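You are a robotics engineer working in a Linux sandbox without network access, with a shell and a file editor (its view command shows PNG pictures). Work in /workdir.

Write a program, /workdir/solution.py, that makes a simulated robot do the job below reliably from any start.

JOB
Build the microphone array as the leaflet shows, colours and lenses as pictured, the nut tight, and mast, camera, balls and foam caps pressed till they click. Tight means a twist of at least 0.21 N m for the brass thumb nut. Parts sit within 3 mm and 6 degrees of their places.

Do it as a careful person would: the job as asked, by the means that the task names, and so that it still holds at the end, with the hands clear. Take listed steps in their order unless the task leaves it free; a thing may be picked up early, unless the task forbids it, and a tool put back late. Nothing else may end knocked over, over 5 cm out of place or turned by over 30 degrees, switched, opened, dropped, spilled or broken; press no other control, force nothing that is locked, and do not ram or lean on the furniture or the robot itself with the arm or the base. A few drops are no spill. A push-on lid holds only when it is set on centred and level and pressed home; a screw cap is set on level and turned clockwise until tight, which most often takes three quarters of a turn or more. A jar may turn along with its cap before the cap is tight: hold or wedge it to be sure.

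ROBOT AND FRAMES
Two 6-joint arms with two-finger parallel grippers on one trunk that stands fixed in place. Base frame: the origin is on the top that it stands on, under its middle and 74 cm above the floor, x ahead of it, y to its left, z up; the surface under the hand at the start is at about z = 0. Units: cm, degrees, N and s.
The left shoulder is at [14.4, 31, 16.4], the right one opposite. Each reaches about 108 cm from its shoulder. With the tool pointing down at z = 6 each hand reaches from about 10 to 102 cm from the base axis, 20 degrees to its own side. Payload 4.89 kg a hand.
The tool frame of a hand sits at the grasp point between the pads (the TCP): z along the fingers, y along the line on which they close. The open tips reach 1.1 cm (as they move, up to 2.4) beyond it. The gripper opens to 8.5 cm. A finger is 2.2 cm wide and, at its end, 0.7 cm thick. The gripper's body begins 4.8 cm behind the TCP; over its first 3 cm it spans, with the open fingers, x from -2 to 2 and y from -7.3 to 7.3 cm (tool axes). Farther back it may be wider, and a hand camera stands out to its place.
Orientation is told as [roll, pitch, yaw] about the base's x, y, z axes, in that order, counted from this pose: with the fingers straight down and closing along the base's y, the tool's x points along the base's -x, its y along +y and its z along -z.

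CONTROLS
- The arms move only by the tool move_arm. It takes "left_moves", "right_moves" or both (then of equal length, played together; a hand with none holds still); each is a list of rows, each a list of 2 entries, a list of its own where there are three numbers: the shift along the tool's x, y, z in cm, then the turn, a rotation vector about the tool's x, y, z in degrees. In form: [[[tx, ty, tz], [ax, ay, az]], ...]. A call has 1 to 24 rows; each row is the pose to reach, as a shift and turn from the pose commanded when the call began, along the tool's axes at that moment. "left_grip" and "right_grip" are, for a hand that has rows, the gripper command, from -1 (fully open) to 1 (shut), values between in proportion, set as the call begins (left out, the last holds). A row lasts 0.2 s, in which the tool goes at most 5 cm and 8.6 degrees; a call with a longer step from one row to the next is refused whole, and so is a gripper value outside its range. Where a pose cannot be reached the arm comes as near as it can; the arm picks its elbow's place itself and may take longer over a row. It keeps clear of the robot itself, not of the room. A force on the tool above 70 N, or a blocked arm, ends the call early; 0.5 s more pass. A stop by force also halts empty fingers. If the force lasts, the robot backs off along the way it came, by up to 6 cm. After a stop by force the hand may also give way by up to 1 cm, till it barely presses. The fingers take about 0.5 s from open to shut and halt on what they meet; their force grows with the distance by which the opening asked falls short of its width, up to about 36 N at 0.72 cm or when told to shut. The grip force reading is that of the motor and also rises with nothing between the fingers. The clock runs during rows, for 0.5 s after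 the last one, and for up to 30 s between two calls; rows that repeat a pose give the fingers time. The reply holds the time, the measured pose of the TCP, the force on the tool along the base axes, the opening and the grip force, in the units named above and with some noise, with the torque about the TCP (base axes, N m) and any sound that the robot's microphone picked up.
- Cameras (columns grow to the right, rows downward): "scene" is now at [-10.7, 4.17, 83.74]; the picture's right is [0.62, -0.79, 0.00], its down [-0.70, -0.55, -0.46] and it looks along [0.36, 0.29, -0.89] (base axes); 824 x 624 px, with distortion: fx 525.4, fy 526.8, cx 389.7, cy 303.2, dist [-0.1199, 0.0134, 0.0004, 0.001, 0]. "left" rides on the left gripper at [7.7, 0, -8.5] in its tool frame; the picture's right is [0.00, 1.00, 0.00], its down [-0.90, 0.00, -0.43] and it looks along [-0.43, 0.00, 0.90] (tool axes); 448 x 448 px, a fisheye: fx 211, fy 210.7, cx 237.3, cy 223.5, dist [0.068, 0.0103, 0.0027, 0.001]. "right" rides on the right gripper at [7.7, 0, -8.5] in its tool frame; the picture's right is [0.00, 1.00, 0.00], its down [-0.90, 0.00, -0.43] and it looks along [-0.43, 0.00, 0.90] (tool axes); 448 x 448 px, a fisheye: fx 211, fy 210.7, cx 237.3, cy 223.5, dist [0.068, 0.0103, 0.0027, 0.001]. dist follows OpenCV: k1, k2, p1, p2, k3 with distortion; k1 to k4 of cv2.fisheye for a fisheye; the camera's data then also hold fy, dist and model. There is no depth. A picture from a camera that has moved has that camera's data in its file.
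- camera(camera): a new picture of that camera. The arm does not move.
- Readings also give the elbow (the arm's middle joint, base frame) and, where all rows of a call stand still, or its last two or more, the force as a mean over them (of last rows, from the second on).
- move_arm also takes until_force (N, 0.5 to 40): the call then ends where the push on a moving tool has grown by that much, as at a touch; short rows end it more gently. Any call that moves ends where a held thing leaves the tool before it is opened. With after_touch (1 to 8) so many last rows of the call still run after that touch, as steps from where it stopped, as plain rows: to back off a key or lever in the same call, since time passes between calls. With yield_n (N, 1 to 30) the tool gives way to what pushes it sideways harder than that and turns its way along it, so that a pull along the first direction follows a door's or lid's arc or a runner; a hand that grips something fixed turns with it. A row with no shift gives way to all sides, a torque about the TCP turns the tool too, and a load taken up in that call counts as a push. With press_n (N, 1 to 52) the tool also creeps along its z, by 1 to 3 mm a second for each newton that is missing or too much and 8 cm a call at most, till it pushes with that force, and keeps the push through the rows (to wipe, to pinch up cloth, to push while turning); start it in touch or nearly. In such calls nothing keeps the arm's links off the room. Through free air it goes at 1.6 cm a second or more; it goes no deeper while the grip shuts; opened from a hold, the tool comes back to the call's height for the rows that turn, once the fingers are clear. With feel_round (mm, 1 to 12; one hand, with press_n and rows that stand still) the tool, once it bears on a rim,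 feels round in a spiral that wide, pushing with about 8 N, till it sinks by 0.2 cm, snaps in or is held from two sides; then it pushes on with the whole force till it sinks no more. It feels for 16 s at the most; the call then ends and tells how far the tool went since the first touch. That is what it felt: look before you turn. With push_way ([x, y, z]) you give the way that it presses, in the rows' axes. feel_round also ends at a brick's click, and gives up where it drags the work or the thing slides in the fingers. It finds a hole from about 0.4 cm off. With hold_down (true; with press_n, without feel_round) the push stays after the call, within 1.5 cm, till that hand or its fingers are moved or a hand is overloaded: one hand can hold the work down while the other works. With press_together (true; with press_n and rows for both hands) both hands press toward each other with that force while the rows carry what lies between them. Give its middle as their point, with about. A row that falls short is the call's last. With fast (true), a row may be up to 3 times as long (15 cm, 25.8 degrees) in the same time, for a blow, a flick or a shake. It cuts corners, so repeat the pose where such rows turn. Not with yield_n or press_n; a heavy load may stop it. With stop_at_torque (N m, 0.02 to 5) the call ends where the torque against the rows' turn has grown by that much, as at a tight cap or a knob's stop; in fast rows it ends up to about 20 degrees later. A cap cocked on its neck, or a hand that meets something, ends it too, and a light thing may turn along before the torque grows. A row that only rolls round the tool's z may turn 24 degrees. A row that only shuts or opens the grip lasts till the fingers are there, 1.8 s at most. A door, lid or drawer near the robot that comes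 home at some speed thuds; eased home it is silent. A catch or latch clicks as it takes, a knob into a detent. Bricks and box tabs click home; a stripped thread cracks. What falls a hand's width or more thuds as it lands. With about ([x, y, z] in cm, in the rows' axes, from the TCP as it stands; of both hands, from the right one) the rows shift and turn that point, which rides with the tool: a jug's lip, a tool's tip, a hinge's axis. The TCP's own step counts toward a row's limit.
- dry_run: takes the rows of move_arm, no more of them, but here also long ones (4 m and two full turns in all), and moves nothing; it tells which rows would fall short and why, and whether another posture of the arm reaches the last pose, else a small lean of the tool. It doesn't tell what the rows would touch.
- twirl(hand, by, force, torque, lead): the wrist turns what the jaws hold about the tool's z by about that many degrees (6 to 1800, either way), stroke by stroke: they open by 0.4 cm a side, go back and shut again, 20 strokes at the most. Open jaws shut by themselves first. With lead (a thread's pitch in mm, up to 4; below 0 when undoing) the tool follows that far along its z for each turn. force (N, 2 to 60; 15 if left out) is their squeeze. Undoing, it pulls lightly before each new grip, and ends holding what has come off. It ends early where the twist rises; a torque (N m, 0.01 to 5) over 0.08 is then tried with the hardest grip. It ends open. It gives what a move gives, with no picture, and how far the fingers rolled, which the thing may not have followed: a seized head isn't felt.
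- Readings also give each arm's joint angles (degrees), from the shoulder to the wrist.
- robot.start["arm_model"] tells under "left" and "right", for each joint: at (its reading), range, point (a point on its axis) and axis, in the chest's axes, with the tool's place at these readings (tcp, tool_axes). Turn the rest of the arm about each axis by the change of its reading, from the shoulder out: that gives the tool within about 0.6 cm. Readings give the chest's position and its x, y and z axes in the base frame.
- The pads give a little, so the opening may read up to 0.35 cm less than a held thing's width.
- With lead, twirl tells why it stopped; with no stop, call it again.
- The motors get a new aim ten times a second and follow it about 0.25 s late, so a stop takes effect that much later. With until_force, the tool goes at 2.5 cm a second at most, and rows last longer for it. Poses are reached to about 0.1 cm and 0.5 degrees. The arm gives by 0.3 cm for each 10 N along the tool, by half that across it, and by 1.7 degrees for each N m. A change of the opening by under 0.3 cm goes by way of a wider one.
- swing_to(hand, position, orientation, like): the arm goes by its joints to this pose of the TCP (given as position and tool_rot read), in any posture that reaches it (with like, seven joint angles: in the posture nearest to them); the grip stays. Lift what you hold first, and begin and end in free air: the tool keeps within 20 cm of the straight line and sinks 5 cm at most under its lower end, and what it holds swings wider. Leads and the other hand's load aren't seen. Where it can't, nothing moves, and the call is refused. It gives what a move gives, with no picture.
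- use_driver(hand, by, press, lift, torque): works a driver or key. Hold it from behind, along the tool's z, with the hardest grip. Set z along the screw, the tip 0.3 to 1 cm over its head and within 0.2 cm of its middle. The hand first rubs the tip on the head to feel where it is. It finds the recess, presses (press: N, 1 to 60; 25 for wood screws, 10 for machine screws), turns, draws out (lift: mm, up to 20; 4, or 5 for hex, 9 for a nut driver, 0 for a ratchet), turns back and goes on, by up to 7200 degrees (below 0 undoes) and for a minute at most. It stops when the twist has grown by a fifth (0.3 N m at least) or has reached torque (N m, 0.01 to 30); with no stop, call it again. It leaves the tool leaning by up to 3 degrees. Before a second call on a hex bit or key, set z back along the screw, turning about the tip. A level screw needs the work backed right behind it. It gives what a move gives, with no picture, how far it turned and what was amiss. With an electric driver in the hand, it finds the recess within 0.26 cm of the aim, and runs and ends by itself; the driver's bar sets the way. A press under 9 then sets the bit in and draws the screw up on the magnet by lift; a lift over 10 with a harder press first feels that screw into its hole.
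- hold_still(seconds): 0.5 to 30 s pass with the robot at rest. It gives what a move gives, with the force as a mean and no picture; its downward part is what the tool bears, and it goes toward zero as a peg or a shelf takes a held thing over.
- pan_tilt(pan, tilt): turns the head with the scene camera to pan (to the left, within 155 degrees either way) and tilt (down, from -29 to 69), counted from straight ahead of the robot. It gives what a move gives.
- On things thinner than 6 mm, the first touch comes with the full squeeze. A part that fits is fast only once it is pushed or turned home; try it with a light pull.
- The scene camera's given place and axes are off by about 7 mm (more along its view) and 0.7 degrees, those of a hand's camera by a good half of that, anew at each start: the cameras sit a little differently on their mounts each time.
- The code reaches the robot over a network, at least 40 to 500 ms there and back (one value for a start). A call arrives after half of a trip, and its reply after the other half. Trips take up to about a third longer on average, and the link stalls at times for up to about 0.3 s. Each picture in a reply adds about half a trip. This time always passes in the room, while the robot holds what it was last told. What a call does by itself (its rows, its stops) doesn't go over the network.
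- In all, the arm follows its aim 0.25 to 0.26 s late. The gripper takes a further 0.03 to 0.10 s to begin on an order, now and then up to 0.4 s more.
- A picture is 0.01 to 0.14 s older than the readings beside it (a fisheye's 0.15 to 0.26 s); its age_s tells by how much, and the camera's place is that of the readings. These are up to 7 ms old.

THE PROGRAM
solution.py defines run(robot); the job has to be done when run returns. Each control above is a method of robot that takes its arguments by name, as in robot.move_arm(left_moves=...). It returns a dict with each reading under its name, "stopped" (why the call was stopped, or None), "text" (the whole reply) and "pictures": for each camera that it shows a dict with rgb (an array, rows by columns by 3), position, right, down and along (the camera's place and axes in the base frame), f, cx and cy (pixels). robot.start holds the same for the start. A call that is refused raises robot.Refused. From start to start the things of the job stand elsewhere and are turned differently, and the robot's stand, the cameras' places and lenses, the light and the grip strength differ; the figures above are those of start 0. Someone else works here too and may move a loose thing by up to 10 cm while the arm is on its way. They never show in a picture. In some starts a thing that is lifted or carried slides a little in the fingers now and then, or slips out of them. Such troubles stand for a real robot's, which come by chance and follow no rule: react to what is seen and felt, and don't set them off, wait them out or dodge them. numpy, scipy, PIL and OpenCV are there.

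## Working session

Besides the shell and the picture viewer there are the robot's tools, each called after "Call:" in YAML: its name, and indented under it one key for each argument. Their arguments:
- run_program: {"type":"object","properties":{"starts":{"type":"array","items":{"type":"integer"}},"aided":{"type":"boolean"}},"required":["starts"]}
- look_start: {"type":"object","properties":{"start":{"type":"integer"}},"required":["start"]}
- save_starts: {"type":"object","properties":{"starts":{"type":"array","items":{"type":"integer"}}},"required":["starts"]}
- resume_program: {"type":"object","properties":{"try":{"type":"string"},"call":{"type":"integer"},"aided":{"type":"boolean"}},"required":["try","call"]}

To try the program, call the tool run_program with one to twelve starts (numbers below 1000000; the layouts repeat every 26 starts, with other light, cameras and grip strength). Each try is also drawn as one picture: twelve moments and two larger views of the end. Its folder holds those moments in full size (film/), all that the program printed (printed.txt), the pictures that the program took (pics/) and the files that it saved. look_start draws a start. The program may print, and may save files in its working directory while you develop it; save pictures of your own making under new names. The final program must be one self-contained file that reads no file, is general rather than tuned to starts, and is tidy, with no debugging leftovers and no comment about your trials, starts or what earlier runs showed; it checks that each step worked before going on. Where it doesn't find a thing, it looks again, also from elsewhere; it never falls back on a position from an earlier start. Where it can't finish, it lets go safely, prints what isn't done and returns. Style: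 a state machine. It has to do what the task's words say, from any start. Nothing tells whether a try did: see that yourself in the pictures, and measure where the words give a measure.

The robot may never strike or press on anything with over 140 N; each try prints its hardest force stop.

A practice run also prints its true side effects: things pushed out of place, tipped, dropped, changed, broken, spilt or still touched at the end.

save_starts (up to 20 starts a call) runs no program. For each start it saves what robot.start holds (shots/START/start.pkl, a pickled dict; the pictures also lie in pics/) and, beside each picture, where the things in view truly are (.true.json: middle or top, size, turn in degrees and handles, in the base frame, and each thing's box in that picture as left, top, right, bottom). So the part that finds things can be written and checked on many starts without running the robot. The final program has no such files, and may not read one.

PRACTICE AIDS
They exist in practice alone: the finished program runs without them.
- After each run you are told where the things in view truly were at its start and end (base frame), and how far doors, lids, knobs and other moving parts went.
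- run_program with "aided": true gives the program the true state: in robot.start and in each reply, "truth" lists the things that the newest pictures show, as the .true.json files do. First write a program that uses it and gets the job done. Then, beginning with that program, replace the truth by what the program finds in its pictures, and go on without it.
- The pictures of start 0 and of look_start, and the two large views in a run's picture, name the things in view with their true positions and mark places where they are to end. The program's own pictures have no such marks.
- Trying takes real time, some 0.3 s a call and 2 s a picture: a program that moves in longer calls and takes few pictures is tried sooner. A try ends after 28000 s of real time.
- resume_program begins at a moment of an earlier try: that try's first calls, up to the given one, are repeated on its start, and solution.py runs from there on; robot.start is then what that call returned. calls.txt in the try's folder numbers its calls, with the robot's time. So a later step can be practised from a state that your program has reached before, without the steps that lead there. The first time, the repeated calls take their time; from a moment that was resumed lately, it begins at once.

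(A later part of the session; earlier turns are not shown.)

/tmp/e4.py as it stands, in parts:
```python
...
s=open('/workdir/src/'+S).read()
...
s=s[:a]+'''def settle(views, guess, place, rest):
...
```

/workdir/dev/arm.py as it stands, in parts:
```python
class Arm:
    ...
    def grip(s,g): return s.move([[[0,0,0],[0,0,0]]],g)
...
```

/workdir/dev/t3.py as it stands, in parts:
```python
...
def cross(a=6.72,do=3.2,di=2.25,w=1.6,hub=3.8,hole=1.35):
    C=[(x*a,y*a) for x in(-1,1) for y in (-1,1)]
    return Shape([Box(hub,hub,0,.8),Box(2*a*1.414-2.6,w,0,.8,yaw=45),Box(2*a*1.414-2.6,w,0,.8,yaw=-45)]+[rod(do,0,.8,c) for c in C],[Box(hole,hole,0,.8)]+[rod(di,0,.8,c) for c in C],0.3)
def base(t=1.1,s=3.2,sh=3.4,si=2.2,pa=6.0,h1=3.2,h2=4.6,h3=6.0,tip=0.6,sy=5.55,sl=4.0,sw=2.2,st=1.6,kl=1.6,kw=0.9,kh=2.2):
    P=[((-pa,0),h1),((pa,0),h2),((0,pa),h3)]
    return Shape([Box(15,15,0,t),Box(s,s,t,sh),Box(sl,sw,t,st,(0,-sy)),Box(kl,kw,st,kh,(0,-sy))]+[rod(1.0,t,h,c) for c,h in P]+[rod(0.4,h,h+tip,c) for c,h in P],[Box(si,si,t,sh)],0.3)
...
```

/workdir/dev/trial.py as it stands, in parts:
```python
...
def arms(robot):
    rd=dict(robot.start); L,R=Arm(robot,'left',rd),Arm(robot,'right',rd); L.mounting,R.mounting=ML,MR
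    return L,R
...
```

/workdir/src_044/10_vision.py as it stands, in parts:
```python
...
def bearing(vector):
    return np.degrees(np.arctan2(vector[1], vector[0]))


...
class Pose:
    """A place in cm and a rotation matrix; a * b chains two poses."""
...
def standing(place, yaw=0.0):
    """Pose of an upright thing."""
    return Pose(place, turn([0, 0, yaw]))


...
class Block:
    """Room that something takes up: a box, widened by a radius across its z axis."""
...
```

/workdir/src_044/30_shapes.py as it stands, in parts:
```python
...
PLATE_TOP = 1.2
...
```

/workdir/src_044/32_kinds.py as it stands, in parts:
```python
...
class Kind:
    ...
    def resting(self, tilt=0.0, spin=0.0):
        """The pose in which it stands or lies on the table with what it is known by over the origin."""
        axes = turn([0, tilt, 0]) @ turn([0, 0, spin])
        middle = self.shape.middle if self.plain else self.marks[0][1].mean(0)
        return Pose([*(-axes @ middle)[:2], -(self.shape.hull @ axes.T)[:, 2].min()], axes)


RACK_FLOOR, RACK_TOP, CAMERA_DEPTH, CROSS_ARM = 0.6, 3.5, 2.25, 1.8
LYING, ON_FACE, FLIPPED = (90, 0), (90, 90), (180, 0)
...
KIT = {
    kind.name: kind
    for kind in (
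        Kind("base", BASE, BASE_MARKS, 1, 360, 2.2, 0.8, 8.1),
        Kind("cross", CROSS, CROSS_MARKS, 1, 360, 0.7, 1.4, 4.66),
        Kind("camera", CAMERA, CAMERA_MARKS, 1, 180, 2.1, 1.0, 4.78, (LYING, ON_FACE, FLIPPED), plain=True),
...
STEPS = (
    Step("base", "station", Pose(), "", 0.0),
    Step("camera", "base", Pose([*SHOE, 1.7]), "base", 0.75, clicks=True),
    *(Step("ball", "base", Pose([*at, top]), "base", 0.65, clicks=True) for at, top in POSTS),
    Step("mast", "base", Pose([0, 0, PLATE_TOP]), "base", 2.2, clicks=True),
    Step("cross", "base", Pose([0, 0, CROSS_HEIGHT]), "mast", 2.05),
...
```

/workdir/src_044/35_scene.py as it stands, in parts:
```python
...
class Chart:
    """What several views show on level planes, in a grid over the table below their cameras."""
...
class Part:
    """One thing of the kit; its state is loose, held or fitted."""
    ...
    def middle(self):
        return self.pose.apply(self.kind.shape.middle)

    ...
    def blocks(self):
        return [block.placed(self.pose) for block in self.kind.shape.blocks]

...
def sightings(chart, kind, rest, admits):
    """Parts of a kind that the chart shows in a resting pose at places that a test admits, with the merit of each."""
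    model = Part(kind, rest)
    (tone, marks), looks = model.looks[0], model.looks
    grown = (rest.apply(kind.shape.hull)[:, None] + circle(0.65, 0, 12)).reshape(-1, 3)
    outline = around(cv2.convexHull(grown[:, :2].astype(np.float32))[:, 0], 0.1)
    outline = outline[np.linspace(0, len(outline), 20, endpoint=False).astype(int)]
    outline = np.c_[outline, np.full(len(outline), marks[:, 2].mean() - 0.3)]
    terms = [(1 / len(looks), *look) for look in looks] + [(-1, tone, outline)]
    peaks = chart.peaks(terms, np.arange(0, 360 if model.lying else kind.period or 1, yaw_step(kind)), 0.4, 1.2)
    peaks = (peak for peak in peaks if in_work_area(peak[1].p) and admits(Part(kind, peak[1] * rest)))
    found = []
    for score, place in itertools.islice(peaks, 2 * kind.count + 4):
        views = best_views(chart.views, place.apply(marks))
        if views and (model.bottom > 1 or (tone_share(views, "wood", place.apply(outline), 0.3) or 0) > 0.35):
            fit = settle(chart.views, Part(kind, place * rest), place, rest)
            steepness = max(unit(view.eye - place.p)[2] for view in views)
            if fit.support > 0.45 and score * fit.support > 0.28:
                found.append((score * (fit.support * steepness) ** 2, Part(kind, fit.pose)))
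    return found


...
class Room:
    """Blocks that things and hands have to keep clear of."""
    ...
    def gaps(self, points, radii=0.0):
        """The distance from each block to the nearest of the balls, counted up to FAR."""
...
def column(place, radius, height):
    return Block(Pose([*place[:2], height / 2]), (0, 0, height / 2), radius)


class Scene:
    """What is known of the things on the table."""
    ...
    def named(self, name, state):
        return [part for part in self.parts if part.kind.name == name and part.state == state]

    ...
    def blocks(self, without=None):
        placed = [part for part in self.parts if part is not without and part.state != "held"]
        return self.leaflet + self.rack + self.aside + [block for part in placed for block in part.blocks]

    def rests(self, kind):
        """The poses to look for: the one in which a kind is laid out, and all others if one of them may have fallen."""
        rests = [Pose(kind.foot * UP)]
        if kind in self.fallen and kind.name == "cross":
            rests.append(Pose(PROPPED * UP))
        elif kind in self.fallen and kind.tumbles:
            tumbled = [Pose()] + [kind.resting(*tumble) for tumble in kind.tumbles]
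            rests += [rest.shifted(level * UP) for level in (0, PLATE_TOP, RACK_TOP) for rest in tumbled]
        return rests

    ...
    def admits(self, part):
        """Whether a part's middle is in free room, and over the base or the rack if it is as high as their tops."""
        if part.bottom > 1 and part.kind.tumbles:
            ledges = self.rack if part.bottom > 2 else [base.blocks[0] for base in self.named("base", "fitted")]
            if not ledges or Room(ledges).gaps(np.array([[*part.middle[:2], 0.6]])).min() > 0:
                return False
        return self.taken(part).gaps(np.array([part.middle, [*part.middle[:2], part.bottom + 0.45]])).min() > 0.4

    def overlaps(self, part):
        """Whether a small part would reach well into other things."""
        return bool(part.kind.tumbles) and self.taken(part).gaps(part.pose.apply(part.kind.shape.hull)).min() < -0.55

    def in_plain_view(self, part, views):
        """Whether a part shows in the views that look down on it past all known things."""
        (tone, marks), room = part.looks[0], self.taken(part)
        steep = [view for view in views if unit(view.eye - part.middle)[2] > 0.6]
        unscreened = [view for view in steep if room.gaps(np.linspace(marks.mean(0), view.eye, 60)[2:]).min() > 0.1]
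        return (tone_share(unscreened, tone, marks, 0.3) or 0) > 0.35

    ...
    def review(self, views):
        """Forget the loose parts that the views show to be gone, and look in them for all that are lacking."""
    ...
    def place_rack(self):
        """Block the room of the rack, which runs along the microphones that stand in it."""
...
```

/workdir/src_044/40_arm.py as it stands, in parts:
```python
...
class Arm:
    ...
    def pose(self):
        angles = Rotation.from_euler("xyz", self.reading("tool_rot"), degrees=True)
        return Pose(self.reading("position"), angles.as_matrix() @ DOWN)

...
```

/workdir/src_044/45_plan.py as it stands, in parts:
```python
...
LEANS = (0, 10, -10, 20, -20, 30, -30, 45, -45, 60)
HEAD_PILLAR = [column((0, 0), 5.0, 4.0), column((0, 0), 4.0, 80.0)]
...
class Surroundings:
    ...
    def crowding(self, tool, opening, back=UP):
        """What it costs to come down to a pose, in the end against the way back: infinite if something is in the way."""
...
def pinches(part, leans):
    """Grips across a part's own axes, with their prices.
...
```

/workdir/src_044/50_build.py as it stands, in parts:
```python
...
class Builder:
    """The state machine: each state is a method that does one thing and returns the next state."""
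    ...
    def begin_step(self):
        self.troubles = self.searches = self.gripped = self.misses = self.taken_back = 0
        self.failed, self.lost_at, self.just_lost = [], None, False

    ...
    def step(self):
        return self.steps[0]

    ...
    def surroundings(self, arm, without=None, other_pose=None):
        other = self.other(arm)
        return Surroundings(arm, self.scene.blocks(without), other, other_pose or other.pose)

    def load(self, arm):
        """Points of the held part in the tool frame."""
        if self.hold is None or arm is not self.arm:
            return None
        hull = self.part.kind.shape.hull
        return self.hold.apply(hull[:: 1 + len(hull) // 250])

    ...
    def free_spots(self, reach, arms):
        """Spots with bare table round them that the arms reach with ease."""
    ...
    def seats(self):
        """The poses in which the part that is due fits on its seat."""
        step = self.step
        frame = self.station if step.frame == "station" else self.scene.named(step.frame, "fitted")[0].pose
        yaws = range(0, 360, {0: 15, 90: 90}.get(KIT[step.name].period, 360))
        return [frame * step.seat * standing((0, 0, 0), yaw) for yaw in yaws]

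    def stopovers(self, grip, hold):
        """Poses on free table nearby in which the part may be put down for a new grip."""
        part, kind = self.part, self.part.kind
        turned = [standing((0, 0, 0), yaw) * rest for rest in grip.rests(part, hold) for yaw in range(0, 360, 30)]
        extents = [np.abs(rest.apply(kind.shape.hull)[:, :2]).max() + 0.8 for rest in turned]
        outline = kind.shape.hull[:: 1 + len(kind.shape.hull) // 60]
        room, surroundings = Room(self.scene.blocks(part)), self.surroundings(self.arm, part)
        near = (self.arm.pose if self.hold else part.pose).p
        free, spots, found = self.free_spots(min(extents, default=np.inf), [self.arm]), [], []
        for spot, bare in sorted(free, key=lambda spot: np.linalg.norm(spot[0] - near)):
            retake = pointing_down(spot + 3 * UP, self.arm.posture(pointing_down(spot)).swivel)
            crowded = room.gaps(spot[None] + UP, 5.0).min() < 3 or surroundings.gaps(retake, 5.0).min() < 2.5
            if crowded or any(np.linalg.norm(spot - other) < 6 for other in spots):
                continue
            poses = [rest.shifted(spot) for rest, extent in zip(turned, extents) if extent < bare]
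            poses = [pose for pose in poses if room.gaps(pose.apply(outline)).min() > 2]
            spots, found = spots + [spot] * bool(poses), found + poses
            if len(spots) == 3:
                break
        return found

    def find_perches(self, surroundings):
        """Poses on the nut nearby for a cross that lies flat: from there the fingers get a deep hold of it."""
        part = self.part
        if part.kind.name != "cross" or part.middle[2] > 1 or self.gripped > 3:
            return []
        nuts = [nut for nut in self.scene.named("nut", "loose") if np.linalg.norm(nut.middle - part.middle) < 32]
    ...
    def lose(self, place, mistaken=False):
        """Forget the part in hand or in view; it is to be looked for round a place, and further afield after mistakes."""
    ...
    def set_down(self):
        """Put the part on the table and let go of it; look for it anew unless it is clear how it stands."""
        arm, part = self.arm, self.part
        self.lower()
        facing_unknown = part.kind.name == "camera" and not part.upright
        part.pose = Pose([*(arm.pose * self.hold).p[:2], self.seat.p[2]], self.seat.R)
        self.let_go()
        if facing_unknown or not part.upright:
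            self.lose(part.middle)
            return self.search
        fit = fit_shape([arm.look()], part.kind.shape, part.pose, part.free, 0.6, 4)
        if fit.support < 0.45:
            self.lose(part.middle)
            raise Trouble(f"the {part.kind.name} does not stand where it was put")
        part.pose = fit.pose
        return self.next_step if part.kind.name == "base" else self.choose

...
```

View /workdir/m.png

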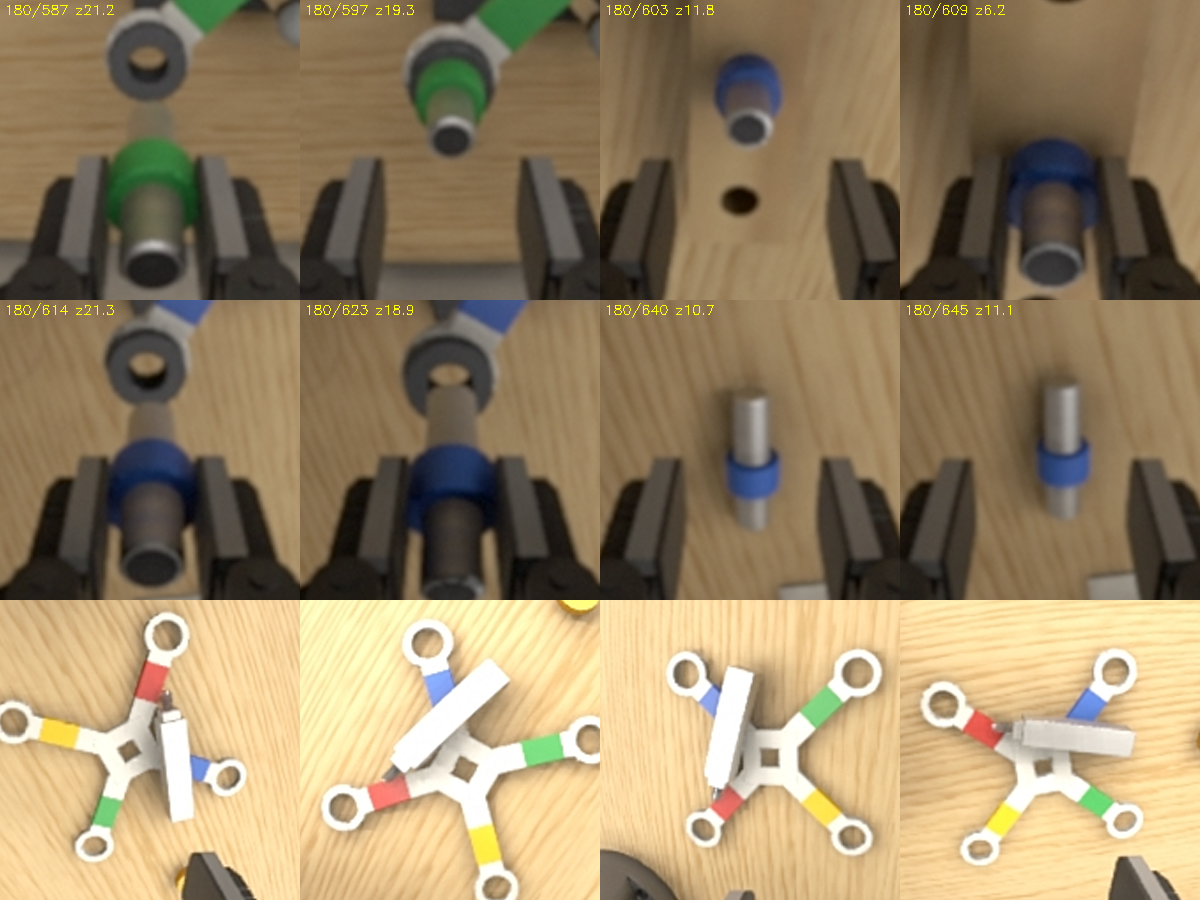

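```bash
cd /workdir && cat > /tmp/e.py <<'E'
from dev.ed import sub
sub('32_kinds.py','RACK_FLOOR, RACK_TOP, CAMERA_DEPTH, CROSS_ARM = 0.6, 3.5, 2.25, 1.8','RACK_FLOOR, RACK_TOP, CAMERA_DEPTH, CROSS_ARM, CROSS_TOP = 0.6, 3.5, 2.25, 1.8, 0.8')
sub('35_scene.py','if views and (model.bottom > 1 or','if views and (model.bottom > 0.7 or')
sub('35_scene.py','''    def rests(self, kind):''','''    def ledges(self):
        """The things on which a fallen part may come to rest, by the height of their tops."""
        ledges = {
            CROSS_TOP: [block for cross in self.named("cross", "loose") for block in cross.blocks],
            PLATE_TOP: [base.blocks[0] for base in self.named("base", "fitted")],
            RACK_TOP: self.rack,
        }
        return {level: Room(blocks) for level, blocks in ledges.items() if blocks}

    def rests(self, kind):''')
sub('35_scene.py','for level in (0, PLATE_TOP, RACK_TOP) for rest','for level in (0, *self.ledges()) for rest')
sub('35_scene.py','''        """Whether a part's middle is in free room, and over the base or the rack if it is as high as their tops."""
        if part.bottom > 1 and part.kind.tumbles:
            ledges = self.rack if part.bottom > 2 else [base.blocks[0] for base in self.named("base", "fitted")]
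            if not ledges or Room(ledges).gaps(np.array([[*part.middle[:2], 0.6]])).min() > 0:
                return False
''','''        """Whether a part's middle is in free room, and over a ledge if it is that high; it may bridge the cross's arms."""
        for level, ledge in self.ledges().items():
            beside = ledge.gaps(np.array([[*part.middle[:2], 0.6]])).min() > 1.5 * (level == CROSS_TOP)
            if part.kind.tumbles and abs(part.bottom - level) < 0.05 and beside:
                return False
''')
sub('50_build.py','''        free, spots, found = self.free_spots(min(extents, default=np.inf), [self.arm]), [], []
''','''        free, spots, found = self.free_spots(min(extents, default=np.inf), [self.arm]), [], []
        if grip.use == "shift":
            free = [(spot, bare) for spot, bare in free if all(np.linalg.norm(spot - old) > 6 for old in self.shifted_to)]
''')
sub('50_build.py','''            if len(spots) == 3:
                break
        return found
''','''            if len(spots) == 3:
                break

        def leads_on(pose):
            retakes = pinches(Part(kind, pose), LEANS)
            return any(np.isfinite(surroundings.crowding(r.tool, r.release, -r.tool.R[:, 2])) for r in retakes)

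        return [pose for pose in found if grip.use == "shift" and leads_on(pose)] or found
''')
sub('50_build.py','''        self.failed, self.lost_at, self.just_lost = [], None, False''','''        self.failed, self.shifted_to, self.lost_at, self.just_lost = [], [], None, False''')
sub('50_build.py','''        if facing_unknown or not part.upright:
            self.lose(part.middle)''','''        if facing_unknown or not part.upright:
            self.shifted_to.append(part.middle)
            self.lose(part.middle)''')
E
export OMP_NUM_THREADS=1 PYTHONPATH=$PYTHONPATH:/workdir; python3 /tmp/e.py
cat > /tmp/b.py <<'E'
from dev.tidy import *
t=TV('044_start184'); P,Lf=pickle.load(open('/tmp/sc184.pkl','rb'))
for ns in ((340,344,350),(355,360,365),(369,373,378,384,388,392)):
    sc=Scene([column(p,r,h) for p in ((6,42),(6,-42)) for r,h in ((7.5,3),(6.3,22.5))]+HEAD_PILLAR)
    sc.leaflet=[Block(Pose(p,R),h,r) for p,R,h,r in Lf]; sc.parts=[Part(KIT[k],Pose(p,R)) for k,p,R in P if k!='mast']; sc.place_rack(); sc.fallen.add(KIT['mast'])
    vs=[t(n) for n in ns]; ch=Chart(vs)
    for rest in sc.rests(KIT['mast']):
        print(rest.p[2].round(1),[(round(m,2),p.middle,round(bearing(p.pose.R[:,2])),sc.overlaps(p),sc.in_plain_view(p,vs)) for m,p in sightings(ch,KIT['mast'],rest,sc.admits)])
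    sc.review(vs); print('->',[(p.middle,p.pose.tilt,bearing(p.pose.R[:,2])) for p in sc.named('mast','loose')],flush=True)
E
cat > /tmp/a.py <<'E'
from dev.sim import *
def setup(b):
    sc=b.scene; b.station=standing((48.3,-4.2,0),-90); b.steps=list(STEPS)
    while b.step.name!='blue microphone':
        p=sc.named(b.step.name,'loose')[0]; p.pose=b.seats()[0]; p.state='fitted'; b.steps.pop(0)
    b.steps=b.steps[:1]; k=KIT['blue microphone']
    sc.named(k.name,'loose')[0].pose=standing([61.3,17.5,0],75)*k.resting(90,0)
    b.begin_step(); return b.choose
Builder.choose_station=setup
def keep(s,place,mistaken=False): s.hold=None; s.part.state='loose'; print('lies',s.part.middle,bearing(s.part.pose.R[:,2]),file=sys.stderr)
Builder.lose=keep; Builder.search=lambda s: (setattr(s,'searches',s.searches+1), s.choose if s.searches<7 else None)[1]
job(24)
E
python3 /tmp/b.py > /tmp/b.out 2>&1 & python3 /tmp/a.py; wait; cat /tmp/b.out
```

```text
24 33s 115 calls 742 rows [48. -4.] edge -30 blue R l0 c7.3 RELAY | set [50. 15.] | blue R l45 c6.2 RELAY | set [47. 18.] 
0.0 [(np.float64(0.13), array([26.54, 27.63,  5.28]), 0, np.False_, True)]
0.0 [(np.float64(0.13), array([26.54, 27.63,  5.28]), 0, np.False_, True)]
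1.0 [(np.float64(0.09), array([17.79, 26.24,  1.  ]), -89, np.True_, False)]
0.8 []
1.8 [(np.float64(0.47), array([20.57, 62.02,  1.8 ]), -104, np.False_, True), (np.float64(0.18), array([22.24, 58.55,  1.8 ]), 90, np.False_, True), (np.float64(0.16), array([21.99, 59.57,  1.8 ]), -105, np.False_, True), (np.float64(0.16), array([22.64, 62.  ,  1.8 ]), -104, np.False_, True)]
3.5 []
4.5 []
-> [(array([20.57, 62.02,  1.8 ]), np.float64(89.99999999999999), np.float64(-104.10014704844471))]
0.0 [(np.float64(0.13), array([41.2 , 31.99,  5.28]), 0, np.False_, True)]
0.0 [(np.float64(0.13), array([41.2 , 31.99,  5.28]), 0, np.False_, True)]
1.0 []
0.8 []
1.8 [(np.float64(0.42), array([20.52, 62.04,  1.8 ]), -104, np.False_, True)]
3.5 []
4.5 []
-> [(array([20.52, 62.04,  1.8 ]), np.float64(89.99999999999999), np.float64(-104.17732614235025))]
0.0 [(np.float64(0.13), array([43.2 , 46.18,  5.28]), 0, np.False_, True)]
0.0 [(np.float64(0.13), array([43.2 , 46.18,  5.28]), 0, np.False_, True)]
1.0 []
0.8 []
1.8 [(np.float64(0.22), array([20.8 , 63.37,  1.8 ]), 76, np.False_, True), (np.float64(0.36), array([20.49, 62.12,  1.8 ]), -104, np.False_, True), (np.float64(0.14), array([19.94, 59.93,  1.8 ]), -104, np.False_, True), (np.float64(0.13), array([22.13, 59.04,  1.8 ]), -104, np.False_, True)]
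3.5 []
4.5 []
-> [(array([20.49, 62.12,  1.8 ]), np.float64(89.99999999999999), np.float64(-103.9582921092419))]
lies [48.26 16.76  1.09] 135.0
```

```bash
cd /workdir && cp solution.py solution_044.py && cat src/*.py > solution.py && python3 -c "import solution" && awk 'length>126' solution.py; wc -l solution.py; diff solution_044.py solution.py; rm -rf src_045; cp -r src src_045
```

```text
2204 solution.py
647c647
< RACK_FLOOR, RACK_TOP, CAMERA_DEPTH, CROSS_ARM = 0.6, 3.5, 2.25, 1.8
---
> RACK_FLOOR, RACK_TOP, CAMERA_DEPTH, CROSS_ARM, CROSS_TOP = 0.6, 3.5, 2.25, 1.8, 0.8
883c883
<         if views and (model.bottom > 1 or (tone_share(views, "wood", place.apply(outline), 0.3) or 0) > 0.35):
---
>         if views and (model.bottom > 0.7 or (tone_share(views, "wood", place.apply(outline), 0.3) or 0) > 0.35):
954a955,963
>     def ledges(self):
>         """The things on which a fallen part may come to rest, by the height of their tops."""
>         ledges = {
>             CROSS_TOP: [block for cross in self.named("cross", "loose") for block in cross.blocks],
>             PLATE_TOP: [base.blocks[0] for base in self.named("base", "fitted")],
>             RACK_TOP: self.rack,
>         }
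>         return {level: Room(blocks) for level, blocks in ledges.items() if blocks}
> 
962c971
<             rests += [rest.shifted(level * UP) for level in (0, PLATE_TOP, RACK_TOP) for rest in tumbled]
---
>             rests += [rest.shifted(level * UP) for level in (0, *self.ledges()) for rest in tumbled]
971,974c980,983
<         """Whether a part's middle is in free room, and over the base or the rack if it is as high as their tops."""
<         if part.bottom > 1 and part.kind.tumbles:
<             ledges = self.rack if part.bottom > 2 else [base.blocks[0] for base in self.named("base", "fitted")]
<             if not ledges or Room(ledges).gaps(np.array([[*part.middle[:2], 0.6]])).min() > 0:
---
>         """Whether a part's middle is in free room, and over a ledge if it is that high; it may bridge the cross's arms."""
>         for level, ledge in self.ledges().items():
>             beside = ledge.gaps(np.array([[*part.middle[:2], 0.6]])).min() > 1.5 * (level == CROSS_TOP)
>             if part.kind.tumbles and abs(part.bottom - level) < 0.05 and beside:
1569c1578
<         self.failed, self.lost_at, self.just_lost = [], None, False
---
>         self.failed, self.shifted_to, self.lost_at, self.just_lost = [], [], None, False
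1800a1810,1811
>         if grip.use == "shift":
>             free = [(spot, bare) for spot, bare in free if all(np.linalg.norm(spot - old) > 6 for old in self.shifted_to)]
1811c1822,1827
<         return found
---
> 
>         def leads_on(pose):
>             retakes = pinches(Part(kind, pose), LEANS)
>             return any(np.isfinite(surroundings.crowding(r.tool, r.release, -r.tool.R[:, 2])) for r in retakes)
> 
>         return [pose for pose in found if grip.use == "shift" and leads_on(pose)] or found
1993a2010
>             self.shifted_to.append(part.middle)
```

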